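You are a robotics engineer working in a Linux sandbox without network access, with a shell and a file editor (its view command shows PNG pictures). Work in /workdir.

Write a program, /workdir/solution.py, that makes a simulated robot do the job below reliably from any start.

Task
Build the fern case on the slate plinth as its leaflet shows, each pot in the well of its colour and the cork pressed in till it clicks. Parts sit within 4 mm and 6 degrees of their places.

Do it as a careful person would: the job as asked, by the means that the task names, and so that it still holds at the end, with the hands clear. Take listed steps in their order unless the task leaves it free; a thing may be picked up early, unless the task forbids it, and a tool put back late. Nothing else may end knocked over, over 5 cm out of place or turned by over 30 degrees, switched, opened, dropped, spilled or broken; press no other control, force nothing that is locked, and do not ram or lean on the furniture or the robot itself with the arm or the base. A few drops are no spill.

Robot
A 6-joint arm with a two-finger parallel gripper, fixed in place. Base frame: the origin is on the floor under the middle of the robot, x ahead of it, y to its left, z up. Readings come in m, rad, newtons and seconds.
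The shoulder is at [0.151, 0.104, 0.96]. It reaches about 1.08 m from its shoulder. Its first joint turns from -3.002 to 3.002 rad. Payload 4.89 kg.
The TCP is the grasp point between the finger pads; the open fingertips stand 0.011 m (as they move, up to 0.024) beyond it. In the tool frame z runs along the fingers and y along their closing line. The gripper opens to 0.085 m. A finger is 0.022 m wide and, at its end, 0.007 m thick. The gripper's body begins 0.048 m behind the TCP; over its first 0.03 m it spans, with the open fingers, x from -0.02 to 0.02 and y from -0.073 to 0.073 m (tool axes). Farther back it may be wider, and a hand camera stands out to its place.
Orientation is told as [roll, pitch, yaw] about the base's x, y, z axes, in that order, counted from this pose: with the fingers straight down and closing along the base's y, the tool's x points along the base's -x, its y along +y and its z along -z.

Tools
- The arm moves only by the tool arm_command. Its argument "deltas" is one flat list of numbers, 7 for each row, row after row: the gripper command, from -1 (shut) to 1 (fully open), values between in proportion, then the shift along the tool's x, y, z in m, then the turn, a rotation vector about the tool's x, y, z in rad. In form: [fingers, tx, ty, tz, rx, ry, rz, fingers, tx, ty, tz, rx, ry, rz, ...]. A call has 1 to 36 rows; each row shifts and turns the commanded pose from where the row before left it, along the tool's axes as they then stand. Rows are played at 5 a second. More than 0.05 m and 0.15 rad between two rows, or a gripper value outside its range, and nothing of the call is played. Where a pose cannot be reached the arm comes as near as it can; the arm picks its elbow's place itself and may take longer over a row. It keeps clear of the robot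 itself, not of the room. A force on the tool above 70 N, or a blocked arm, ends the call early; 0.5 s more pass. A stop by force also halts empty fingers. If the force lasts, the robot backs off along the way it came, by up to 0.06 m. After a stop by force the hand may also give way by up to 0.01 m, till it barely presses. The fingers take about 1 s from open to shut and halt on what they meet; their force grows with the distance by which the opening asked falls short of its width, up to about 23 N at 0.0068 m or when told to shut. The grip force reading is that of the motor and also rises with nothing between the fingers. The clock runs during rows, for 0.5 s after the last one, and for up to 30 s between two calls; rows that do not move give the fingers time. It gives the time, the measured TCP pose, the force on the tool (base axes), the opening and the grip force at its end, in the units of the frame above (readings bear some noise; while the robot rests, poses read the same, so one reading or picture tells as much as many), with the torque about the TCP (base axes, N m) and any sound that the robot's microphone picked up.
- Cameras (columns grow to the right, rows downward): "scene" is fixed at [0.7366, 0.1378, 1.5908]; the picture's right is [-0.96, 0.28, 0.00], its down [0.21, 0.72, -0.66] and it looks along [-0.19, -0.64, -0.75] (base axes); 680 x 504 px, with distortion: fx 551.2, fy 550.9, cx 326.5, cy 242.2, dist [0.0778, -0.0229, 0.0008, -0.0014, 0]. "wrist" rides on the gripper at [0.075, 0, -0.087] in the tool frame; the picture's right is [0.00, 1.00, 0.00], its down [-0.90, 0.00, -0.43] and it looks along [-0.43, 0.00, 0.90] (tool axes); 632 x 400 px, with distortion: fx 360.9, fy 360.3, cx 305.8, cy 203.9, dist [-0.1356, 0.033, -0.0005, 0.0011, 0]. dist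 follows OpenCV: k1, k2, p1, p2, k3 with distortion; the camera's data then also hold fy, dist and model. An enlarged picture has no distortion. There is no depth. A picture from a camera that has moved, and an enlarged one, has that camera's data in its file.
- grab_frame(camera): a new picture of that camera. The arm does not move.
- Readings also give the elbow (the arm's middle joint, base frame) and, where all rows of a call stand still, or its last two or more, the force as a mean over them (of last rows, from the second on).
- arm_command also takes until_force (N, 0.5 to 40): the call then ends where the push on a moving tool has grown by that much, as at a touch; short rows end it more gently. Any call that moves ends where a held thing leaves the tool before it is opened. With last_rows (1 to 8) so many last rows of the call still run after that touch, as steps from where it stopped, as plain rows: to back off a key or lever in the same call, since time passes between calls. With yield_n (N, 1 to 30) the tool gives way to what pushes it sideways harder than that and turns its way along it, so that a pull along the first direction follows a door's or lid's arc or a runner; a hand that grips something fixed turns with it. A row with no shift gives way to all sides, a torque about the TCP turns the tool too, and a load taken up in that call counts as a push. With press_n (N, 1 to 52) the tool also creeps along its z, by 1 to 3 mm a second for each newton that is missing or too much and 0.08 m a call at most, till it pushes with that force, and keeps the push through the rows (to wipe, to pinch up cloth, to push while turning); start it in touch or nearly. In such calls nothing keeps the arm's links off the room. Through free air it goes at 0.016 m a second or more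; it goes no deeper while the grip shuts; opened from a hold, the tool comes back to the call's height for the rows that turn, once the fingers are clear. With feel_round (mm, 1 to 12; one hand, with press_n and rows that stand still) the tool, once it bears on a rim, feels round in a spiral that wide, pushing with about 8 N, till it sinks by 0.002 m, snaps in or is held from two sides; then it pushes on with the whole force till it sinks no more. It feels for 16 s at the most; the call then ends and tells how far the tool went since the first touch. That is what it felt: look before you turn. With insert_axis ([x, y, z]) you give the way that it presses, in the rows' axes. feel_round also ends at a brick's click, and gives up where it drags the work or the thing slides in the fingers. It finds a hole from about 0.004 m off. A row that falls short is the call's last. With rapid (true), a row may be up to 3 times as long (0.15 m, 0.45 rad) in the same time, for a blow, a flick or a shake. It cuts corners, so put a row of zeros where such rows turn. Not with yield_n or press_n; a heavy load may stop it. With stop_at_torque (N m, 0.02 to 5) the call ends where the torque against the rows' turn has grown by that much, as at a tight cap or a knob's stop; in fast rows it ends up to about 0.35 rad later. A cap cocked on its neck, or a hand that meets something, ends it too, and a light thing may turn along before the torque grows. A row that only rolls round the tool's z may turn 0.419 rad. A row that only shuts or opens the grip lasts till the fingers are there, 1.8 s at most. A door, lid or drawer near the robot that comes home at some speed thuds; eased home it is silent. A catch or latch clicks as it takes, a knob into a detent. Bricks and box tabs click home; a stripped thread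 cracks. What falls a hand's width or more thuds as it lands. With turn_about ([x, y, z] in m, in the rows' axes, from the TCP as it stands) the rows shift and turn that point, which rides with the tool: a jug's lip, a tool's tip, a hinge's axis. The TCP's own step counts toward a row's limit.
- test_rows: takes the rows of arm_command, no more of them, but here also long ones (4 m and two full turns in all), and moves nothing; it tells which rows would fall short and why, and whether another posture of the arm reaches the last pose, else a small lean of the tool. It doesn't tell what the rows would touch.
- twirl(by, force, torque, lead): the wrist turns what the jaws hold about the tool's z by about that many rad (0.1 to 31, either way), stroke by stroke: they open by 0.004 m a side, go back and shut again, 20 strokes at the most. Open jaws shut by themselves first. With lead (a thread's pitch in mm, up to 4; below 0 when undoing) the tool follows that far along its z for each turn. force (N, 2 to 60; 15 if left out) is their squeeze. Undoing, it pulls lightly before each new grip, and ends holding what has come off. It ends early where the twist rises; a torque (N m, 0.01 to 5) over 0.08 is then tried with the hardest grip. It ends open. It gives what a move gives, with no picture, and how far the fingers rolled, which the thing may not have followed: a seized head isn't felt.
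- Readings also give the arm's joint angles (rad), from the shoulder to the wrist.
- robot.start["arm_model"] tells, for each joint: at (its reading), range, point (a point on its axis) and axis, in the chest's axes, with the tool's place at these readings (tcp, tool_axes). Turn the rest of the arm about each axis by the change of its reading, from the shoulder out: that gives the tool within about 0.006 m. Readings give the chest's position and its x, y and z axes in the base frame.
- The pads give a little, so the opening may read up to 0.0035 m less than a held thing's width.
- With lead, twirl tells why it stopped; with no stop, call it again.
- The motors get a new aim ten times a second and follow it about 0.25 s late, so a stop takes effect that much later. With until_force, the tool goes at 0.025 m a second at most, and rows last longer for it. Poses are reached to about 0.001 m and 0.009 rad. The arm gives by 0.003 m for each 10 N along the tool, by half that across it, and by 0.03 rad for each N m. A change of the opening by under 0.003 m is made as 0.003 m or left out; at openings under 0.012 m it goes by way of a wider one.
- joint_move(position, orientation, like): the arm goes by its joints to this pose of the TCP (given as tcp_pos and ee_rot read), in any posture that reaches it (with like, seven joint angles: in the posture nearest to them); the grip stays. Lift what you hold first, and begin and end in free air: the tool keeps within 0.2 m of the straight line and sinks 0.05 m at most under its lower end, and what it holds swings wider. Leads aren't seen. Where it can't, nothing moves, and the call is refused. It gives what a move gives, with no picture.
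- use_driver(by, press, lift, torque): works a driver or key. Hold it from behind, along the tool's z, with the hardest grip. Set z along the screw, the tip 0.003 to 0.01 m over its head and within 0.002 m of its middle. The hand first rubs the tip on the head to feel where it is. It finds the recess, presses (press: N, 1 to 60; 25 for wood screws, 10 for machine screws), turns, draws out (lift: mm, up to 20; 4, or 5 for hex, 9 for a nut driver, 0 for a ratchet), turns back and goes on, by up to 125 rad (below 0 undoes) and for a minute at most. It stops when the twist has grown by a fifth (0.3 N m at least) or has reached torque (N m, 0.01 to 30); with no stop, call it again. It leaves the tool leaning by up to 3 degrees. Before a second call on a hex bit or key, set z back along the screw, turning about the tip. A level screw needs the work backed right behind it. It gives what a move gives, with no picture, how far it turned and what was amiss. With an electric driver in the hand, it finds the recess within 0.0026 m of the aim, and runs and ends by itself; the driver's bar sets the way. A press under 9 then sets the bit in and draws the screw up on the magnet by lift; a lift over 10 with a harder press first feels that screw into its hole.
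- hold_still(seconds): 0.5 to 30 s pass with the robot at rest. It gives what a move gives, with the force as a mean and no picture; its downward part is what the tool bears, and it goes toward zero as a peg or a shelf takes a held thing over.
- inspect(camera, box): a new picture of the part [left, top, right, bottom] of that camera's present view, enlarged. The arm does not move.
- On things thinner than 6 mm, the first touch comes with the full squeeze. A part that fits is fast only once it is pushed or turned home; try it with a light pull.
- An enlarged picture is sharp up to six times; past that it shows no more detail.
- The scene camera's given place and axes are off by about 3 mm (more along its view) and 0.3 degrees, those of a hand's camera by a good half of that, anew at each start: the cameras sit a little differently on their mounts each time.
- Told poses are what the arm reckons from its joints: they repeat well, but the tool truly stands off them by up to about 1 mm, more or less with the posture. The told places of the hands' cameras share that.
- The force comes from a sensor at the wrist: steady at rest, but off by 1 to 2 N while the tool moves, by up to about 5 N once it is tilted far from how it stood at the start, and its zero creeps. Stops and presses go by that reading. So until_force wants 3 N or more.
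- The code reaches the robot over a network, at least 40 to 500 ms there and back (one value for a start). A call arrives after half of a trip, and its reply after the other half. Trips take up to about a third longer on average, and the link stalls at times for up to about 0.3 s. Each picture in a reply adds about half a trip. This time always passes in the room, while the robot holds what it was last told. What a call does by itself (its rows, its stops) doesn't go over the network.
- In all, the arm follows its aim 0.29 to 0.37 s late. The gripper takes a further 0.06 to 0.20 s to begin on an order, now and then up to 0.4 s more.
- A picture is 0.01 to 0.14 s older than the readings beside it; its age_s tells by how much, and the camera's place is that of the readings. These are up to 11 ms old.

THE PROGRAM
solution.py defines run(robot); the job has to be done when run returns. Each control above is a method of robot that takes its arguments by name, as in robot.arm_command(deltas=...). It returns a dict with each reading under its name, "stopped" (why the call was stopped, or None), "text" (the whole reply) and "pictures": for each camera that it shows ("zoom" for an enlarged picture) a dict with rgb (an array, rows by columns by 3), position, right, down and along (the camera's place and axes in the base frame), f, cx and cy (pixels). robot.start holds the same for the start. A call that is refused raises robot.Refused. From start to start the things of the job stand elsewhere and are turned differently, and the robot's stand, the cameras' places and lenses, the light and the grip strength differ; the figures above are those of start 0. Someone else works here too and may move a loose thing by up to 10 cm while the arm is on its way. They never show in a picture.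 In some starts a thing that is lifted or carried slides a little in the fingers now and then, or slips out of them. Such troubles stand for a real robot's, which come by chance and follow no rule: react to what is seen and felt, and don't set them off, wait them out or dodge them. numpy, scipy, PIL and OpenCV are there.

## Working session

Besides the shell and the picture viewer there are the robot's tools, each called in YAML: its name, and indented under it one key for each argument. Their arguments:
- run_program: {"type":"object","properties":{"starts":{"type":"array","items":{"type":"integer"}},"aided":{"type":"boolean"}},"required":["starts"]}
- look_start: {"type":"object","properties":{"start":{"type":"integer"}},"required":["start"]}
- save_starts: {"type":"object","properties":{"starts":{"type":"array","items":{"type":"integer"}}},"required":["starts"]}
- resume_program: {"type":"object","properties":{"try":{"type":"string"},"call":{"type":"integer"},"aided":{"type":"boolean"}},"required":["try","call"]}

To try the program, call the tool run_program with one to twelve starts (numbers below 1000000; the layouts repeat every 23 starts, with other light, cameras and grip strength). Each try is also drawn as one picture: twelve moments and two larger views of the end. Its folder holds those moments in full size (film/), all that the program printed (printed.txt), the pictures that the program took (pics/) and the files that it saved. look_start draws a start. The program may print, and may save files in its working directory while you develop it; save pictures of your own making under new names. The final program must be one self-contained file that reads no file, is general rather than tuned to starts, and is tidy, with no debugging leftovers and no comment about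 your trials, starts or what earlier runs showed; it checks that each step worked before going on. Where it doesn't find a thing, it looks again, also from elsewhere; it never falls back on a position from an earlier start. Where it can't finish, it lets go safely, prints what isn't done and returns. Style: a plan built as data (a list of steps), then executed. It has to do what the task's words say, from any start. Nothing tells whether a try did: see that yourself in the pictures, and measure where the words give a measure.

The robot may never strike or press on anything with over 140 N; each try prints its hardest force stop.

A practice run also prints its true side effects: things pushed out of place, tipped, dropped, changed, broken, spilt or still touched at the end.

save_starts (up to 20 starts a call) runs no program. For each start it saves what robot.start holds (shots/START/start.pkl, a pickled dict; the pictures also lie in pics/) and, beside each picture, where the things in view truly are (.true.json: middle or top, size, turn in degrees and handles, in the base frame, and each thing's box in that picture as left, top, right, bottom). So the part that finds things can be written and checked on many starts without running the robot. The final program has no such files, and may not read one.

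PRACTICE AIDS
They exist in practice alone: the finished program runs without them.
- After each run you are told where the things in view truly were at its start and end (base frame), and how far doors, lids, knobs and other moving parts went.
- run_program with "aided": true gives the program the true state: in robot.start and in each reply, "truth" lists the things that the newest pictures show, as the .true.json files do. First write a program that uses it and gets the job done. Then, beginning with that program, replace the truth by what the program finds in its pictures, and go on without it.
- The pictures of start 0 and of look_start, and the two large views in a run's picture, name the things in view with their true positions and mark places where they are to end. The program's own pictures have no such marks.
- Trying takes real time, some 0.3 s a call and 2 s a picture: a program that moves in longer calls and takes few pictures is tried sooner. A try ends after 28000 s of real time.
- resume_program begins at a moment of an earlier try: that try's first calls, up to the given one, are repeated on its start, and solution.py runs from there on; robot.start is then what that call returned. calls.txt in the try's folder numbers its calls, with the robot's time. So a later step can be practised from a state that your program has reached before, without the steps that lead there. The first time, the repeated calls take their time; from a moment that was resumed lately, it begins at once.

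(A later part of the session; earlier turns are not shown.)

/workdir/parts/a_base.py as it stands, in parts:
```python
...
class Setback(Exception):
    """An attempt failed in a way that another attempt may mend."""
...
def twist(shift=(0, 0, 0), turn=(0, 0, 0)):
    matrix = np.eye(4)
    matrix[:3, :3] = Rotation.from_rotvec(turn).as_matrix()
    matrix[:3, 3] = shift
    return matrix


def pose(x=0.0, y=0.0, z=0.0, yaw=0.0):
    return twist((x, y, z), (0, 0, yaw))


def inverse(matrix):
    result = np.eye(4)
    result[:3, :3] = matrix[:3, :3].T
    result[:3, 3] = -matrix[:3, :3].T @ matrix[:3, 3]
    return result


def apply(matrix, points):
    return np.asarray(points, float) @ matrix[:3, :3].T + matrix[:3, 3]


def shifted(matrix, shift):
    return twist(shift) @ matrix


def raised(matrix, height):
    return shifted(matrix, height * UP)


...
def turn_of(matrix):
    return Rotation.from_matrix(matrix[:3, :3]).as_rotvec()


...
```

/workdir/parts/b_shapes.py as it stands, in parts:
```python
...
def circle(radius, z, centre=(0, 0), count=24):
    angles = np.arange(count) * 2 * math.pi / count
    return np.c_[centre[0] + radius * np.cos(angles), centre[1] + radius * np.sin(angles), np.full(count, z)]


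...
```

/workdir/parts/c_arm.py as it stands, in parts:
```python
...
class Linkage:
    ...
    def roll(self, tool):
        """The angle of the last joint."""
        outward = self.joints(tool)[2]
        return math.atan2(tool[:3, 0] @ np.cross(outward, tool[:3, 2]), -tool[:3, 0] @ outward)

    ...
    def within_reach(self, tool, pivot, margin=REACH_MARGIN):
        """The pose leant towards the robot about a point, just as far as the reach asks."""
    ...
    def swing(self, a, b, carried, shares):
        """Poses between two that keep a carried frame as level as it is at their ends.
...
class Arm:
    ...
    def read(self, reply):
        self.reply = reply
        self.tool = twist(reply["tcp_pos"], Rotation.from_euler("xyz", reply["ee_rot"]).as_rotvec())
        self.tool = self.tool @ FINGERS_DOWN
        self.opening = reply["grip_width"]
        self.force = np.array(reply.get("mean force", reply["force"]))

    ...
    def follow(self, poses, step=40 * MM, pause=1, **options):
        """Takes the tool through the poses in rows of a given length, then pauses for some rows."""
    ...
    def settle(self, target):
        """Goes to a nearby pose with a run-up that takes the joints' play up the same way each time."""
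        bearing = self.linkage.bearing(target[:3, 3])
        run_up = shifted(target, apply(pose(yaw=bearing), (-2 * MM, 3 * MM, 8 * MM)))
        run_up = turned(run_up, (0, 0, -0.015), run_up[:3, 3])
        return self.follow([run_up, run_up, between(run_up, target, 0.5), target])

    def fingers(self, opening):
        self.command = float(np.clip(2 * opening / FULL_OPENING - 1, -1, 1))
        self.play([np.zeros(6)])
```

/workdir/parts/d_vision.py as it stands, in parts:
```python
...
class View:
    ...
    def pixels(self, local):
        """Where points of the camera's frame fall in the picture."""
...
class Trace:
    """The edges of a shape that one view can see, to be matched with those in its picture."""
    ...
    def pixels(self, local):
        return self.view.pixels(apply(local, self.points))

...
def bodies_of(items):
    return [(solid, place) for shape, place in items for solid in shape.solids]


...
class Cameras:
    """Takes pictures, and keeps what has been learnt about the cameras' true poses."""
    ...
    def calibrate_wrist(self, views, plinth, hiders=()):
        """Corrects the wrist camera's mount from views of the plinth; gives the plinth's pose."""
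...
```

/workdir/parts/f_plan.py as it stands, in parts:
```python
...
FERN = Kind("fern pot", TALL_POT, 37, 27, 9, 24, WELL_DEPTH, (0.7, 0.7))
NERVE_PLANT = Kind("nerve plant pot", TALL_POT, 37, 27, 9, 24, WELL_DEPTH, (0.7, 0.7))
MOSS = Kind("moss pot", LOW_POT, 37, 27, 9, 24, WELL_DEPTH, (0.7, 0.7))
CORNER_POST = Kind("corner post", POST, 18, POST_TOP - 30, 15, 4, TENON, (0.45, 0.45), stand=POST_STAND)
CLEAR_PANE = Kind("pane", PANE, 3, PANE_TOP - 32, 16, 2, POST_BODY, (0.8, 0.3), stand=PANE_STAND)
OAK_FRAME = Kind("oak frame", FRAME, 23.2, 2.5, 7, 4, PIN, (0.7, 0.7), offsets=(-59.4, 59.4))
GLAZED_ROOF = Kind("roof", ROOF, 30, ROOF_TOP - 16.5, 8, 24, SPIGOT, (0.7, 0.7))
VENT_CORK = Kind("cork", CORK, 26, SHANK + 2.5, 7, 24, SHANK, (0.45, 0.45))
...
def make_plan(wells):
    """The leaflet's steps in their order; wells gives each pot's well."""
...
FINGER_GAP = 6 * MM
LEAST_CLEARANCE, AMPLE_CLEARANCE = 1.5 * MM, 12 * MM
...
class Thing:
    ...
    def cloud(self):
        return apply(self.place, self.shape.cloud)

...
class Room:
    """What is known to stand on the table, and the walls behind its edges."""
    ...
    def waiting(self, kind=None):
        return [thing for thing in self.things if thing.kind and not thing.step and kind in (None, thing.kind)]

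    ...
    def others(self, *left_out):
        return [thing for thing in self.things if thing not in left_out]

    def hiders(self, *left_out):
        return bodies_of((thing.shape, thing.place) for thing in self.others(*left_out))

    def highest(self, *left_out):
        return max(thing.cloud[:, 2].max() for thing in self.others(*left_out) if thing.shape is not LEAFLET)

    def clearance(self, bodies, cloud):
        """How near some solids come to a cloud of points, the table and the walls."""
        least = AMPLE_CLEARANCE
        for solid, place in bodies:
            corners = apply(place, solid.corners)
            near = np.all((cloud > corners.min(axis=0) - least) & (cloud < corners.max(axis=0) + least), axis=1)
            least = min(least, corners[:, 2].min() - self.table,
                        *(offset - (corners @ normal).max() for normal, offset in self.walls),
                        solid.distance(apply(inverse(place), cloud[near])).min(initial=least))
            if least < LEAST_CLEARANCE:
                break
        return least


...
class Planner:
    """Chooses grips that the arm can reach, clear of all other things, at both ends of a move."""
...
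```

```bash
cd /workdir; python3 - <<'E'
s=open('parts/f_plan.py').read()
s=s.replace('''            least = min(least, corners[:, 2].min() - self.table,
                        *(offset - (corners @ normal).max() for normal, offset in self.walls),
                        solid.distance(apply(inverse(place), cloud[near])).min(initial=least))
            if least < LEAST_CLEARANCE:
                break
''','''            least = min(solid.distance(apply(inverse(place), cloud[near])).min(initial=least),
                        *(offset - (corners @ normal).max() for normal, offset in self.walls), least)
            if min(least, corners[:, 2].min() - self.table) < LEAST_CLEARANCE:
                return 0.0
''')
open('parts/f_plan.py','w').write(s)
E
cat > parts/g_job.py <<'E'
# ------------------------------------------------------------------------------ the job

ATTEMPTS = 5
TRUSTED = 0.42
HEADROOM = 30 * MM
LOOK_HEIGHT = 70 * MM
TOUCH = 6.0
IN_FINGERS = np.array([2 * MM, 0.7 * MM, 2 * MM, 0.012, 0.04, 0.012])


class Builder:
    def __init__(self, robot):
        self.arm = Arm(robot)
        self.linkage = self.arm.linkage
        self.cameras = Cameras(self.arm)
        self.room = self.planner = None
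        self.move = None       # the move whose part is in the fingers
        self.held = None       # that part's pose in the tool's frame

    # --- getting about

    def carried(self):
        """An upright frame at the lowest end of the hand or of what it holds, in the tool's frame."""
        if self.move is None:
            return pose(z=24 * MM) @ FINGERS_DOWN
        return self.held

    def reachable(self, tool):
        return self.linkage.within_reach(tool, (tool @ self.carried())[:3, 3])

    def upright_path(self, tool, start, end, spacing=30 * MM):
        heights = np.linspace(start, end, math.ceil(abs(end - start) / spacing) + 1)[1:]
        return [self.reachable(raised(tool, height)) for height in heights]

    def go(self, poses, **options):
        """Moves through free air."""
        stopped = self.arm.follow(poses, **options)
        self.track()
        if stopped:
            raise Setback(f"the arm was {stopped}")

    def track(self):
        if self.move:
            self.move.thing.place = self.arm.tool @ self.held

    def travel(self, target):
        """Rises above all things on the table, crosses over and comes down to the target."""
        carried, start = self.carried(), self.arm.tool
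        level = self.room.highest(self.move and self.move.thing) + HEADROOM
        rise, fall = (max(0.0, level - (tool @ carried)[2, 3]) for tool in (start, target))
        ends = raised(start, rise), raised(target, fall)
        distance, angle = gap(*ends)
        turn = abs(self.linkage.roll(start) - self.linkage.roll(target))
        shares = np.linspace(0, 1, math.ceil(max(distance / 0.035, max(angle, turn) / 0.12)) + 1)[1:]
        crossing = [self.reachable(tool) for tool in self.linkage.swing(*ends, carried, shares)]
        self.go(self.upright_path(start, 0, rise) + crossing + self.upright_path(target, fall, 0))

    def lower(self, target, force=TOUCH, spacing=4 * MM):
        """Goes straight down to the target or till it touches; tells how far above it ended."""
        height = self.arm.tool[2, 3] - self.reachable(target)[2, 3]
        self.arm.follow(self.upright_path(target, height, 0, spacing), pause=0, until_force=force)
        self.track()
        return self.arm.tool[2, 3] - self.reachable(target)[2, 3]

    def viewpoint(self, point, distance, yaw, pitch=0.0):
        """The pose of the tool whose camera faces a point."""
        tool = pose(yaw=yaw) @ twist(turn=(0, pitch, 0)) @ FINGERS_DOWN
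        tool = shifted(tool, point - apply(tool @ self.cameras.mount, (0, 0, distance)))
        return self.linkage.within_reach(tool, point)

    # --- measuring

    def calibrate(self):
        """Measures the plinth from five sides, which also shows how both cameras truly sit."""
        room, cameras = self.room, self.cameras
        plinth = room.plinth
        top = apply(plinth.place, (0, 0, PLINTH_TOP * MM))
        bearing, views = self.linkage.bearing(top), []
        for turn, pitch, distance in ((1.9, 0, 0.3), (0, 0.4, 0.3), (0, -0.35, 0.34), (0, 0, 0.3), (-1.9, 0, 0.3)):
            self.travel(self.viewpoint(top, distance, bearing + turn, pitch))
            views.append(cameras.look("wrist", plinth.cloud))
        plinth.place = cameras.calibrate_wrist(views, plinth.place, room.hiders(plinth))
        room.table = plinth.place[2, 3]
        for thing in room.others(plinth):
            thing.place = raised(thing.place, room.table - self.rough_table)
        view = cameras.look("scene", plinth.cloud)
        for spread, pivot in (((6 * MM, 6 * MM, 0, 0, 0, 0.005), plinth.place),
                              ((3 * MM, 3 * MM, 5 * MM, 0.005, 0.005, 0.005), None)):
            found = fit([(PLINTH, plinth.place)], [view], spread, view.place if pivot is None else pivot,
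                        room.hiders(plinth))
            cameras.scene = view.place = inverse(found.motion) @ view.place

    def measure_waiting(self, thing):
        """Measures a part where it waits; tells whether it is there."""
        view = self.cameras.look("wrist", shifted_cloud(thing, 10 * MM))
        spread = (3 * MM, 3 * MM, 0, 0, 0, 0.05 * bool(thing.shape.period))
        found = fit([(thing.shape, thing.place)], [view], spread, thing.place, self.room.hiders(thing))
        if found.support >= TRUSTED:
            thing.place = found.motion @ thing.place
        return found.support >= TRUSTED

    def look_at(self, thing):
        """Both cameras' views of a part at the case, with the case measured anew in each."""
        room = self.room
        case = [member for member in room.case() if member is not thing]
        points = np.vstack([thing.cloud, *(member.cloud for member in case)])
        points = points[np.linalg.norm(points - thing.place[:3, 3], axis=1) < 0.11]
        wrist, scene = (self.cameras.look(camera, points) for camera in ("wrist", "scene"))
        self.track()
        for view in wrist, scene:
            found = fit([(member.shape, member.place) for member in case], [view], (MM, MM, 0, 0, 0, 0.004),
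                        room.plinth.place, room.hiders(*case))
            if found.support < TRUSTED:
                continue
            if view is wrist:
                for member in case:
                    member.place = found.motion @ member.place
            else:
                scene.place = inverse(found.motion) @ scene.place
        return [wrist, scene]

    def measure_held(self):
        """Measures how the part sits in the fingers."""
        thing, grip = self.move.thing, self.move.grip
        views = self.look_at(thing)
        spread = IN_FINGERS * [1, 1, 1, 1, 1, 3 if grip.kind.turns > 4 and thing.shape.period else 1]
        fits = [fit([(thing.shape, thing.place)], views, spread * doubt, thing.place @ grip.hold,
                    self.room.hiders(thing)) for doubt in (1, 4)]
        found = fits[1] if fits[1].support > fits[0].support + 0.05 else fits[0]
        if found.support < TRUSTED:
            raise Setback("it can't be made out in the fingers")
        self.held = inverse(self.arm.tool) @ found.motion @ thing.place
        self.track()

    def measure_seated(self, thing, goal):
        """Measures a part that should be in its seat; tells how far off and how askew it is."""
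        seat_on_plinth = inverse(self.room.plinth.place) @ goal
        views = self.look_at(thing)
        found = fit([(thing.shape, thing.place)], views, (MM, MM, 2 * MM, 0.015, 0.015, 0.015),
                    thing.place @ twist(thing.shape.middle), self.room.hiders(thing))
        if found.support < TRUSTED:
            raise Setback("it isn't seen in its seat")
        thing.place = found.motion @ thing.place
        middle = twist(thing.shape.middle)
        return gap(thing.place @ middle, self.room.plinth.place @ seat_on_plinth @ middle)

    # --- one step

    def choose(self, step):
        goal = self.room.plinth.place @ step.seat
        moves = [self.planner.move(thing, goal, step.kind.entry * MM) for thing in self.room.waiting(step.kind)]
        if not any(moves):
            raise Setback("no grip is free and within reach")
        return min(filter(None, moves), key=lambda move: move.cost)

    def pick(self, move):
        arm, thing, grip = self.arm, move.thing, move.grip
        arm.fingers(grip.opening)
        self.travel(raised(thing.place @ grip.tool, LOOK_HEIGHT))
        if not self.measure_waiting(thing):
            raise Setback("it isn't where it was")
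        tool = thing.place @ grip.tool
        above = (thing.shape.high[2] - thing.kind.floor * MM) + 6 * MM
        self.go(self.upright_path(tool, LOOK_HEIGHT + 10 * MM, above, 15 * MM))
        if self.lower(tool, spacing=5 * MM) > 2 * MM:
            self.go(self.upright_path(arm.tool, 0, LOOK_HEIGHT))
            raise Setback("the fingers met something on their way down")
        arm.fingers(0)
        if abs(arm.opening - (thing.kind.width - 1) * MM) > 2 * MM:
            width = arm.opening
            arm.fingers(max(grip.opening, width + 2 * FINGER_GAP))
            raise Setback(f"the fingers closed to {width / MM:.1f} mm")
        self.move, self.held = move, inverse(arm.tool) @ thing.place
        self.go(self.upright_path(arm.tool, 0, 30 * MM, 10 * MM), pause=0)

    def aim(self, goal, height=0.0):
        """The pose of the tool that holds the part at a height over a goal."""
        return raised(goal, height) @ inverse(self.held)

    def line_up(self, seat_on_plinth, height):
        """Brings the part over its seat, till the pictures show it there."""
        thing, kind = self.move.thing, self.move.thing.kind
        foot = thing.shape.cloud[thing.shape.cloud[:, 2] < 8 * MM]
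        for _ in range(7):
            self.arm.settle(self.reachable(self.aim(self.room.plinth.place @ seat_on_plinth, height)))
            self.track()
            self.measure_held()
            off = apply(inverse(self.room.plinth.place @ seat_on_plinth) @ thing.place, foot) - foot
            self.off = off
            if np.all(np.abs(off[:, :2]) < np.array(kind.tolerance) * MM):
                return

    def insert(self, move):
        kind, plinth = move.thing.kind, self.room.plinth
        seat_on_plinth, entry = inverse(plinth.place) @ move.goal, kind.entry * MM
        self.travel(self.aim(move.goal, entry + 25 * MM))
        self.measure_held()
        for _ in range(4):
            self.line_up(seat_on_plinth, entry + 3 * MM)
            move.goal = plinth.place @ seat_on_plinth
            if self.lower(self.aim(move.goal, -3 * MM)) < 5 * MM:
                return
            self.go(self.upright_path(self.aim(move.goal), move.thing.place[2, 3] - move.goal[2, 3], entry + 10 * MM, 10 * MM))
            self.measure_held()
        raise Setback("it doesn't go into its seat")

    def press(self, move):
        self.lower(self.aim(move.goal, -15 * MM), force=25, spacing=2 * MM)

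    def release(self):
        self.arm.fingers(self.move.grip.opening)
        self.move = None
        self.go(self.upright_path(self.arm.tool, 0, LOOK_HEIGHT, 18 * MM))

    def carry_out(self, step):
        move = self.choose(step)
        self.pick(move)
        self.insert(move)
        if step.clicks:
            self.press(move)
        self.release()
        distance, angle = self.measure_seated(move.thing, move.goal)
        if distance > 2.5 * MM or angle > 4 * DEG:
            raise Setback(f"it sits {distance / MM:.1f} mm and {angle / DEG:.1f} degrees off")
        move.thing.step = step


def shifted_cloud(thing, margin):
    low, high = thing.shape.low - margin, thing.shape.high + margin
    return apply(thing.place, list(itertools.product(*zip(low, high))))


E
cat > hooks.py <<'E'
# dev only: logging wrappers, executed after the parts
import os
LOG=open('log.txt','w')
def log(*a): print(*a,file=LOG,flush=True)
def show(T): return '(%.2f %.2f %.2f | %.2f %.2f %.2f)'%(*(T[:3,3]*1000),*np.degrees(turn_of(T)))
SN={id(v):k for k,v in list(globals().items()) if isinstance(v,Shape)}
def overlay(view,items,hiders=(),scale=1.5):
    im=cv2.resize(view.image[:,:,::-1].astype(np.uint8),None,fx=scale,fy=scale,interpolation=cv2.INTER_CUBIC)
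    for shape,place in items:
        t=Trace(view,shape,place,[*hiders,*bodies_of((s,p) for s,p in items if p is not place)])
        if not len(t.points): continue
        for u in (t.pixels(inverse(view.place)@place)+.5)*scale-.5: cv2.circle(im,(int(round(u[0]*8)),int(round(u[1]*8))),8,(0,255,0),-1,cv2.LINE_AA,3)
    return im
_fit=fit; NF=[0]; CALL=[0]
def fit(items,views,spread,pivot,hiders=()):
    f=_fit(items,views,spread,pivot,hiders); NF[0]+=1; who=sys._getframe(1).f_code.co_name
    if who=='<listcomp>': who=sys._getframe(2).f_code.co_name
    log('   fit%03d %s %s x%d v%s %s sup %.2f n %d'%(NF[0],who,SN.get(id(items[-1][0])),len(items),[getattr(v,'n',0) for v in views],show(inverse(pivot)@f.motion@pivot),f.support,f.count))
    pickle.dump(dict(items=[(SN.get(id(s)),p) for s,p in items],views=[(getattr(v,'n',0),getattr(v,'cam',''),v.place,[(s.corners,p) for s,p in v.hiders]) for v in views],spread=spread,pivot=pivot,hiders=[(s.corners,p) for s,p in hiders],motion=f.motion,tag=NF[0]),FITS); FITS.flush()
    return f
FITS=open('fits.pkl','wb')
_look=Cameras.look
def look(self,camera,points=None):
    v=_look(self,camera,points); v.n=CALL[0]; v.cam=camera; return v
Cameras.look=look
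class Spy:
    def __init__(s,robot): s._r=robot; s.start=robot.start; s.Refused=robot.Refused; s.truth={}; s.note(robot.start)
    def note(s,r):
        if 'truth' in r: s.last_truth=r['truth']
    def __getattr__(s,name):
        f=getattr(s._r,name)
        def g(**k):
            r=f(**k); CALL[0]+=1; s.note(r)
            if name not in('inspect','grab_frame'):
                extra={x:r[x] for x in r if x not in ('stopped','text','t','tcp_pos','ee_rot','force','ft_torque','grip_width','grip_force','joint angles','elbow','chest position','chest axes','truth','pictures','mean force')}
                log(' c%d %s n%d %s t%.0f p%s r%s F%s T%s w%.4f %s %s'%(CALL[0],name[:3],len(k.get('deltas',[]))//7,{a:b for a,b in k.items() if a!='deltas'} or '',r['t'],r['tcp_pos'],r['ee_rot'],r['force'],r['ft_torque'],r['grip_width'],(r['stopped'] or '')[:110],extra or ''))
            return r
        return g
def traced(cls,name,after=None):
    f=getattr(cls,name)
    def g(self,*a,**k):
        log('>',name,*[getattr(x,'label','') for x in a])
        r=f(self,*a,**k)
        if after: log('  =',name,after(self,r,*a))
        return r
    setattr(cls,name,g)
E
cat > solution.py <<'E'
import sys, glob, pickle
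for _f in sorted(glob.glob('/workdir/parts/[a-z]_*.py'))+['/workdir/hooks.py']: exec(compile(open(_f).read(),_f,'exec'))
traced(Builder,'carry_out'); traced(Builder,'pick'); traced(Builder,'insert'); traced(Builder,'release')
traced(Builder,'choose',lambda s,m,*a:'az %.0f lean %.0f off %.0f cost %.1f'%(m.grip.azimuth/DEG,m.grip.lean/DEG,m.grip.offset,m.cost))
traced(Builder,'measure_held',lambda s,r:'grip %s goal %s'%(show(inverse(s.move.grip.hold)@s.move.grip.tool@s.held@s.move.grip.hold),show(inverse(s.move.goal)@s.move.thing.place)))
traced(Builder,'line_up',lambda s,r,*a:np.abs(s.off).max(0).round(5)*1e3)
traced(Builder,'lower',lambda s,r,*a:round(r*1e3,1))
traced(Builder,'measure_seated',lambda s,r,t,g:'%s %.1f mm %.1f deg'%(show(inverse(g)@t.place),r[0]*1e3,r[1]/DEG))
KN={'fern pot':FERN,'nerve plant pot':NERVE_PLANT,'moss pot':MOSS,'corner post':CORNER_POST,'clear pane':CLEAR_PANE,'oak frame':OAK_FRAME,'glazed roof':GLAZED_ROOF,'vent cork':VENT_CORK}
def run(robot):
    robot=Spy(robot); b=Builder(robot); room=b.room=Room(.74); b.rough_table=.74; b.planner=Planner(room,b.linkage)
    for t in robot.start['truth']:
        P=pose(*t['centre'][:2],t['foot_top_z'][0]+(.0005 if 'post' in t['name'] else 0),t['yaw']*DEG)
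        if t['name']=='slate plinth': room.plinth=Thing(PLINTH,P); room.things.append(room.plinth)
        elif t['name'] in KN:
            k=KN[t['name']]; room.things.append(Thing(k.shape,P,k))
            if k.stand: room.things.append(Thing(k.stand,pose(*t['centre'][:2],.74,t['yaw']*DEG)))
    print([len(room.waiting(k)) for k in KN.values()])
    b.calibrate()
    for step in make_plan({FERN:WELLS[1],NERVE_PLANT:WELLS[2],MOSS:WELLS[0]}):
        for k in range(2):
            try: b.carry_out(step); print('ok',step.label); break
            except Setback as e:
                print(step.label,e); log('SETBACK',e)
                if b.move: return
                b.cameras.look('scene')
                for t in robot.last_truth:
                    if KN.get(t['name']) is step.kind and len(room.waiting(step.kind))==1: room.waiting(step.kind)[0].place=pose(*t['centre'][:2],room.table+t['foot_top_z'][0]-.74,t['yaw']*DEG)
        else: return
E
```

```text
(no output)
```

run_program:
  starts: [0]
  aided: true

```text
start 0: the program ran to its end; ended at 313 s after 225 calls; force stops 1, the hardest at 76 N; side effects: case post is still touched; picture: runs/008_start0/film.png
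truly, at the start (base frame, m): slate plinth middle [0.641, -0.497, 0.755], turned 73.0 degrees; fern pot middle [0.314, -0.705, 0.778], turned -166.0 degrees; nerve plant pot middle [0.223, -0.572, 0.778], turned 168.0 degrees; moss pot middle [0.384, -0.801, 0.769], turned 151.0 degrees; corner post middle [0.704, -0.194, 0.819], turned -58.0 degrees; corner post middle [0.662, -0.22, 0.819], turned -148.0 degrees; corner post middle [0.619, -0.247, 0.819], turned -148.0 degrees; corner post middle [0.577, -0.273, 0.819], turned 122.0 degrees; clear pane middle [0.835, -0.252, 0.803], turned -49.0 degrees; clear pane middle [0.802, -0.281, 0.803], turned -49.0 degrees; clear pane middle [0.769, -0.311, 0.803], turned -49.0 degrees; clear pane middle [0.736, -0.34, 0.803], turned -49.0 degrees; oak frame middle [0.385, -0.539, 0.748], turned -136.0 degrees; glazed roof middle [0.516, -0.716, 0.78], turned -150.0 degrees; vent cork middle [0.352, -0.875, 0.753], turned -35.0 degrees; post holder middle [0.641, -0.233, 0.753], turned -148.0 degrees
truly, at the end (base frame, m): slate plinth middle [0.641, -0.498, 0.755], turned 73.0 degrees; fern pot middle [0.613, -0.517, 0.799], turned -139.0 degrees; nerve plant pot middle [0.629, -0.468, 0.799], turned 166.0 degrees; moss pot middle [0.665, -0.505, 0.79], turned -152.0 degrees; corner post middle [0.705, -0.194, 0.819], turned -58.0 degrees; corner post middle [0.716, -0.458, 0.824], turned 163.0 degrees; corner post middle [0.608, -0.431, 0.841], turned -113.0 degrees; corner post middle [0.681, -0.573, 0.824], turned 73.0 degrees; clear pane middle [0.835, -0.252, 0.803], turned -49.0 degrees; clear pane middle [0.802, -0.281, 0.803], turned -49.0 degrees; clear pane middle [0.769, -0.311, 0.803], turned -49.0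 degrees; clear pane middle [0.736, -0.34, 0.803], turned -49.0 degrees; oak frame middle [0.385, -0.539, 0.748], turned -136.0 degrees; glazed roof middle [0.516, -0.716, 0.78], turned -150.0 degrees; post holder middle [0.641, -0.233, 0.753], turned -148.0 degrees; pane holder middle [0.786, -0.296, 0.753], turned -139.0 degrees
[1, 1, 1, 4, 4, 1, 1, 1]
ok fern pot
ok nerve plant pot
ok moss pot
ok front left post
ok front right post
back right post it can't be made out in the fingers
```

```bash
cd /workdir; cut -c1-230 runs/008_start0/log.txt | sed -n '1,12p;28,85p'; echo ......; cut -c1-260 runs/008_start0/log.txt | tail -62
```

```text
 c1 arm n13  t3 p[0.6118, -0.544, 0.9542] r[0.004, 0.0, 1.014] F[-0.1, 0.3, 0.2] T[-0.04, -0.02, 0.01] w0.0853  {"joints allow a turn about the tool's z of": [4.887, -1.047]}
 c3 arm n18  t8 p[0.65, -0.5081, 0.9615] r[0.005, 0.373, -0.878] F[-0.1, 0.1, 0.6] T[-0.02, -0.07, 0.04] w0.0853  {"joints allow a turn about the tool's z of": [2.967, -2.967]}
 c5 arm n8  t12 p[0.5509, -0.3864, 0.9514] r[-0.004, -0.351, -0.885] F[0.2, -0.1, -0.5] T[-0.03, 0.05, -0.05] w0.0853  {"joints allow a turn about the tool's z of": [2.967, -2.967]}
 c7 arm n4  t14 p[0.6056, -0.4547, 0.9543] r[0.002, 0.002, -0.887] F[-0.3, 0.4, 0.0] T[-0.06, -0.05, 0.02] w0.0853  {"joints allow a turn about the tool's z of": [2.967, -2.967]}
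 c9 arm n18  t20 p[0.6923, -0.4797, 0.9543] r[-0.004, -0.002, -2.779] F[-0.2, 0.0, 0.0] T[0.0, -0.02, 0.0] w0.0853  {"joints allow a turn about the tool's z of": [1.047, -4.887]}
   fit001 calibrate_wrist PLINTH x1 v[2] (-0.20 -3.06 -0.79 | 0.00 0.00 -0.45) sup 0.95 n 172
   fit002 calibrate_wrist PLINTH x1 v[2, 4, 6, 8, 10] (-2.07 2.79 1.10 | 0.00 0.00 0.04) sup 0.72 n 860
   fit003 calibrate_wrist PLINTH x1 v[2] (2.03 -2.79 -1.06 | -0.01 0.04 -0.04) sup 0.95 n 172
   fit004 calibrate_wrist PLINTH x1 v[4] (-0.01 -0.05 -1.24 | 0.03 0.02 -0.04) sup 0.95 n 172
   fit005 calibrate_wrist PLINTH x1 v[6] (-0.24 -0.44 -0.36 | 0.10 0.08 -0.05) sup 0.95 n 172
   fit006 calibrate_wrist PLINTH x1 v[8] (-0.26 -0.49 -0.99 | 0.04 0.05 -0.02) sup 0.95 n 172
   fit007 calibrate_wrist PLINTH x1 v[10] (2.91 0.99 -0.81 | 0.09 0.01 -0.05) sup 0.95 n 172
> insert 
 c19 arm n22  t43 p[0.6155, -0.5148, 0.8461] r[0.005, -0.001, -0.832] F[0.3, 0.5, -0.4] T[-0.08, 0.03, 0.01] w0.0367  {"joints allow a turn about the tool's z of": [3.142, -2.967]}
> measure_held
   fit011 look_at PLINTH x1 v[20] (0.08 -0.50 -0.00 | 0.00 0.00 -0.05) sup 0.95 n 116
   fit012 look_at PLINTH x1 v[21] (-0.05 0.47 -0.00 | 0.00 0.00 0.06) sup 0.96 n 162
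   fit013 measure_held TALL_POT x1 v[20, 21] (0.71 0.71 0.10 | -0.03 -0.11 0.00) sup 0.75 n 134
   fit014 measure_held TALL_POT x1 v[20, 21] (0.70 0.73 0.11 | -0.04 -0.11 0.00) sup 0.75 n 134
  = measure_held grip (0.45 -0.20 -0.70 | -0.55 -0.11 0.03) goal (-1.68 1.19 34.37 | 0.29 -0.29 -0.03)
> line_up  
 c22 arm n5  t46 p[0.6144, -0.5155, 0.8245] r[0.012, 0.003, -0.832] F[-0.2, 0.4, -0.3] T[-0.06, -0.02, 0.01] w0.0367  {"joints allow a turn about the tool's z of": [3.142, -2.967]}
> measure_held
   fit015 look_at PLINTH x1 v[23] (0.18 0.03 0.00 | 0.00 0.00 0.01) sup 0.95 n 115
   fit016 look_at PLINTH x1 v[24] (-0.25 0.47 -0.00 | 0.00 0.00 0.04) sup 0.96 n 160
   fit017 measure_held TALL_POT x1 v[23, 24] (0.09 -0.01 -0.21 | -0.08 0.11 0.00) sup 0.78 n 135
   fit018 measure_held TALL_POT x1 v[23, 24] (0.09 -0.01 -0.21 | -0.09 0.11 -0.00) sup 0.78 n 135
  = measure_held grip (0.54 -0.21 -0.91 | -0.62 -0.00 0.03) goal (-0.61 0.47 12.32 | -0.16 0.05 -0.06)
  = line_up [ 0.16  0.24 12.36]
> lower 
 c25 arm n4 {'until_force': 6.0} t50 p[0.6136, -0.516, 0.8126] r[0.012, 0.003, -0.832] F[0.4, 0.9, 0.7] T[-0.14, 0.03, 0.02] w0.0367 stopped in row 4: the force on the tool changed by as much as was asked; the commanded pose now l
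  = lower 3.4
> release
 c26 arm n1  t51 p[0.6136, -0.516, 0.8126] r[0.012, 0.003, -0.832] F[0.2, 0.2, 0.3] T[-0.02, 0.02, 0.01] w0.0489  {"joints allow a turn about the tool's z of": [3.142, -2.967]}
 c27 arm n5  t53 p[0.6137, -0.5156, 0.8823] r[0.012, 0.003, -0.832] F[-0.1, 0.5, -0.1] T[-0.07, -0.01, -0.01] w0.0489  {"joints allow a turn about the tool's z of": [3.142, -2.967]}
> measure_seated  
   fit019 look_at PLINTH x1 v[28] (-0.20 0.06 -0.00 | 0.00 0.00 0.02) sup 0.94 n 163
   fit020 look_at PLINTH x1 v[29] (-0.03 0.39 0.00 | 0.00 0.00 0.02) sup 0.96 n 165
   fit021 measure_seated TALL_POT x1 v[28, 29] (-0.23 0.03 -0.08 | -0.13 0.21 0.00) sup 0.83 n 159
  = measure_seated (1.13 0.18 0.30 | -0.31 0.27 0.03) 1.2 mm 0.4 deg
> carry_out nerve plant pot
> choose nerve plant pot
  = choose az 105 lean 0 off 0 cost 0.1
> pick 
 c30 arm n1  t56 p[0.6137, -0.5156, 0.8822] r[0.012, 0.003, -0.832] F[0.2, 0.0, 0.0] T[0.0, 0.03, -0.01] w0.0489  {"joints allow a turn about the tool's z of": [3.142, -2.967]}
 c31 arm n19  t60 p[0.2225, -0.5714, 0.8623] r[0.0, -0.002, -1.519] F[0.0, 0.1, 0.1] T[-0.01, 0.0, 0.02] w0.0489  {"joints allow a turn about the tool's z of": [2.967, -2.967]}
   fit022 measure_waiting TALL_POT x1 v[32] (-1.47 0.49 0.00 | 0.00 0.00 -0.00) sup 0.84 n 89
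 c33 arm n3  t62 p[0.2233, -0.5736, 0.8452] r[0.002, 0.0, -1.519] F[0.0, 0.6, 0.0] T[-0.08, 0.0, 0.01] w0.0489  {"joints allow a turn about the tool's z of": [2.967, -2.967]}
> lower 
 c34 arm n11 {'until_force': 6.0} t66 p[0.2243, -0.5731, 0.7915] r[-0.007, 0.002, -1.518] F[0.4, 0.5, 0.5] T[-0.07, 0.05, 0.02] w0.0489  {"joints allow a turn about the tool's z of": [2.967, -2.967]}
  = lower 0.7
 c35 arm n1  t68 p[0.2244, -0.5731, 0.7917] r[-0.007, 0.002, -1.518] F[-0.1, 0.0, 0.2] T[0.0, -0.04, 0.01] w0.0365  {"joints allow a turn about the tool's z of": [2.967, -2.967]}
 c36 arm n3  t69 p[0.2245, -0.5725, 0.8211] r[-0.007, 0.002, -1.518] F[0.3, 0.8, -0.8] T[-0.11, 0.04, 0.0] w0.0365  {"joints allow a turn about the tool's z of": [2.967, -2.967]}
> insert 
 c37 arm n23  t75 p[0.6299, -0.4689, 0.8478] r[-0.007, 0.002, -1.615] F[-0.2, 0.3, -0.2] T[-0.05, -0.03, 0.0] w0.0365  {"joints allow a turn about the tool's z of": [2.269, -3.665]}
> measure_held
   fit023 look_at TALL_POT x2 v[38] (0.06 0.01 0.00 | 0.00 0.00 0.01) sup 0.95 n 88
   fit024 look_at TALL_POT x2 v[39] (-0.09 0.37 0.00 | 0.00 0.00 0.03) sup 0.95 n 106
   fit025 measure_held TALL_POT x1 v[38, 39] (1.34 -0.17 0.37 | 0.04 -0.03 0.00) sup 0.81 n 98
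   fit026 measure_held TALL_POT x1 v[38, 39] (1.38 -0.18 0.31 | 0.05 -0.04 0.00) sup 0.81 n 98
  = measure_held grip (1.05 -0.12 -0.52 | 0.44 -0.15 -0.03) goal (-1.84 0.95 36.37 | 0.19 0.07 0.12)
> line_up  
 c40 arm n5  t78 p[0.6279, -0.4672, 0.8243] r[-0.007, 0.002, -1.623] F[0.1, 0.5, -0.5] T[-0.07, 0.01, 0.0] w0.0365  {"joints allow a turn about the tool's z of": [2.269, -3.665]}
> measure_held
   fit027 look_at TALL_POT x2 v[41] (-0.15 0.04 0.00 | 0.00 0.00 0.02) sup 0.95 n 85
   fit028 look_at TALL_POT x2 v[42] (0.06 0.34 0.00 | 0.00 0.00 0.01) sup 0.95 n 102
   fit029 measure_held TALL_POT x1 v[41, 42] (0.11 0.01 -0.19 | 0.02 -0.04 -0.00) sup 0.85 n 94
   fit030 measure_held TALL_POT x1 v[41, 42] (0.13 0.00 -0.21 | 0.02 -0.04 -0.00) sup 0.85 n 94
  = measure_held grip (1.16 -0.11 -0.71 | 0.46 -0.19 -0.03) goal (0.62 0.17 12.64 | 0.19 0.05 -0.37)
  = line_up [ 0.67  0.17 12.68]
......
  = measure_held grip (8.66 0.18 29.20 | 1.07 15.24 4.17) goal (1.84 0.12 18.46 | 0.16 -0.60 0.56)
 c201 arm n5  t289 p[0.6028, -0.4265, 0.8586] r[-0.012, -0.263, -0.386] F[0.8, 0.6, 18.3] T[0.02, -0.04, -0.02] w0.0181  {"joints allow a turn about the tool's z of": [3.491, -2.443]}
> measure_held
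   fit191 look_at POST x6 v[202] (-0.88 -1.88 0.00 | 0.00 0.00 0.06) sup 0.14 n 182
   fit192 look_at POST x6 v[203] (1.21 -2.78 0.00 | 0.00 0.00 -0.31) sup 0.22 n 389
   fit193 measure_held POST x1 v[202, 203] (0.10 0.12 2.52 | -0.25 -0.09 0.07) sup 0.63 n 64
   fit194 measure_held POST x1 v[202, 203] (0.20 0.37 4.21 | -0.43 0.01 0.09) sup 0.66 n 69
  = measure_held grip (9.41 0.28 31.61 | 0.83 15.15 4.27) goal (0.17 -0.13 14.42 | -0.12 -0.30 -0.12)
  = line_up [ 0.44  0.48 14.46]
> lower 
 c204 arm n7 {'until_force': 6.0} t292 p[0.6022, -0.4269, 0.8537] r[-0.007, -0.256, -0.386] F[0.2, -0.4, -0.7] T[0.05, 0.02, 0.0] w0.0181 stopped in row 3: the force on the tool changed by as much as was asked; the commanded pose now lies on the ro {"joints al
  = lower 20.9
 c205 arm n3  t294 p[0.6024, -0.4268, 0.8635] r[-0.007, -0.256, -0.386] F[0.3, 0.0, -0.9] T[-0.02, 0.03, -0.02] w0.0181  {"joints allow a turn about the tool's z of": [3.491, -2.443]}
> measure_held
   fit195 look_at POST x6 v[206] (-0.88 -1.50 0.00 | 0.00 0.00 0.00) sup 0.17 n 191
   fit196 look_at POST x6 v[207] (1.03 -2.81 0.00 | 0.00 0.00 -0.32) sup 0.22 n 395
   fit197 measure_held POST x1 v[206, 207] (0.59 0.09 -1.96 | 0.00 0.57 0.08) sup 0.43 n 75
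   fit198 measure_held POST x1 v[206, 207] (0.63 0.55 9.74 | -0.38 0.62 0.41) sup 0.66 n 86
  = measure_held grip (12.53 0.83 40.86 | 0.48 15.74 4.73) goal (-0.05 -1.54 28.32 | -1.01 -0.55 0.31)
> line_up  
 c208 arm n5  t297 p[0.6025, -0.4267, 0.8525] r[0.012, -0.279, -0.389] F[0.4, 4.4, 9.8] T[0.23, 0.03, -0.01] w0.0181  {"joints allow a turn about the tool's z of": [3.491, -2.443]}
> measure_held
   fit199 look_at POST x6 v[209] (-0.94 -2.33 0.00 | 0.00 0.00 0.02) sup 0.14 n 163
   fit200 look_at POST x6 v[210] (1.11 -2.80 0.00 | 0.00 0.00 -0.31) sup 0.22 n 391
   fit201 measure_held POST x1 v[209, 210] (-0.26 -0.14 0.23 | 0.19 0.08 -0.04) sup 0.62 n 66
   fit202 measure_held POST x1 v[209, 210] (0.32 -0.40 0.51 | 0.34 0.43 -0.24) sup 0.61 n 66
  = measure_held grip (12.35 0.68 41.15 | 0.66 15.84 4.67) goal (-1.53 -0.00 18.37 | 0.19 0.58 0.35)
 c211 arm n5  t300 p[0.6032, -0.4271, 0.8523] r[0.007, -0.279, -0.398] F[-1.1, 7.7, 19.6] T[0.47, 0.0, -0.01] w0.0181  {"joints allow a turn about the tool's z of": [3.491, -2.443]}
> measure_held
   fit203 look_at POST x6 v[212] (-1.08 -2.12 0.00 | 0.00 0.00 0.01) sup 0.14 n 165
   fit204 look_at POST x6 v[213] (1.04 -2.81 0.00 | 0.00 0.00 -0.31) sup 0.22 n 390
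   fit205 measure_held POST x1 v[212, 213] (0.66 -0.11 0.41 | 0.11 0.34 -0.09) sup 0.62 n 66
   fit206 measure_held POST x1 v[212, 213] (0.70 -0.39 0.44 | 0.28 0.38 -0.37) sup 0.62 n 66
  = measure_held grip (13.11 0.62 41.36 | 0.74 16.18 4.57) goal (-1.22 0.62 18.88 | -0.15 0.48 -0.33)
 c214 arm n5  t303 p[0.6035, -0.4272, 0.8511] r[0.0, -0.288, -0.388] F[0.7, 8.7, 30.3] T[0.58, -0.03, 0.0] w0.0181  {"joints allow a turn about the tool's z of": [3.491, -2.443]}
> measure_held
   fit207 look_at POST x6 v[215] (-0.19 -0.10 0.00 | 0.00 0.00 -0.02) sup 0.09 n 184
   fit208 look_at POST x6 v[216] (1.11 -2.79 0.00 | 0.00 0.00 -0.31) sup 0.22 n 396
   fit209 measure_held POST x1 v[215, 216] (0.09 -0.08 0.00 | 0.09 0.34 -0.04) sup 0.61 n 66
   fit210 measure_held POST x1 v[215, 216] (0.06 -0.18 -0.03 | 0.15 0.34 -0.26) sup 0.62 n 66
  = measure_held grip (13.20 0.55 41.34 | 0.82 16.52 4.52) goal (-0.52 0.82 18.27 | -0.00 0.10 0.15)
 c217 arm n5  t306 p[0.603, -0.4278, 0.8506] r[0.002, -0.293, -0.391] F[2.4, 9.6, 39.6] T[0.67, -0.09, 0.0] w0.0181  {"joints allow a turn about the tool's z of": [3.491, -2.443]}
> measure_held
   fit211 look_at POST x6 v[218] (-0.19 0.09 0.00 | 0.00 0.00 -0.03) sup 0.09 n 181
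   fit212 look_at POST x6 v[219] (0.67 -2.89 0.00 | 0.00 0.00 -0.31) sup 0.21 n 391
   fit213 measure_held POST x1 v[218, 219] (-0.19 0.15 -0.88 | -0.08 -0.42 -0.10) sup 0.60 n 68
   fit214 measure_held POST x1 v[218, 219] (-0.25 0.18 -1.17 | -0.12 -0.44 -0.35) sup 0.61 n 68
  = measure_held grip (12.75 0.68 40.54 | 0.74 16.10 4.43) goal (0.06 0.80 18.97 | 0.77 0.13 -0.14)
 c220 arm n5  t309 p[0.6036, -0.4283, 0.8505] r[-0.001, -0.286, -0.386] F[-0.4, 10.4, 55.1] T[0.69, -0.02, -0.02] w0.0181  {"joints allow a turn about the tool's z of": [3.491, -2.443]}
> measure_held
   fit215 look_at POST x6 v[221] (-0.06 -0.12 0.00 | 0.00 0.00 -0.05) sup 0.10 n 180
   fit216 look_at POST x6 v[222] (1.03 -2.82 0.00 | 0.00 0.00 -0.31) sup 0.21 n 398
   fit217 measure_held POST x1 v[221, 222] (-0.51 -0.10 -4.00 | -0.21 -1.27 -0.08) sup 0.56 n 89
   fit218 measure_held POST x1 v[221, 222] (-0.86 0.12 -4.28 | -0.45 -1.41 -1.69) sup 0.56 n 77
  = measure_held grip (11.18 0.55 36.73 | 0.57 14.81 4.38) goal (0.39 0.86 20.18 | 1.56 -0.28 0.05)
 c223 arm n5  t312 p[0.6069, -0.4302, 0.8508] r[-0.01, -0.248, -0.398] F[-1.2, 1.4, 5.9] T[0.2, 0.2, -0.01] w0.0181 stopped in row 5: the force on the tool passed its limit at 76 N (the readings are from after the stop); the c {"joints allow a turn about the t
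> measure_held
   fit219 look_at POST x6 v[224] (-0.64 -0.96 0.00 | 0.00 0.00 0.09) sup 0.13 n 172
   fit220 look_at POST x6 v[225] (1.10 -2.80 0.00 | 0.00 0.00 -0.31) sup 0.23 n 378
   fit221 measure_held POST x1 v[224, 225] (-0.86 0.44 0.96 | 0.86 -2.82 -0.15) sup 0.26 n 77
   fit222 measure_held POST x1 v[224, 225] (-10.04 -0.56 -19.05 | 3.01 -4.30 0.50) sup 0.27 n 120
SETBACK it can't be made out in the fingers
```

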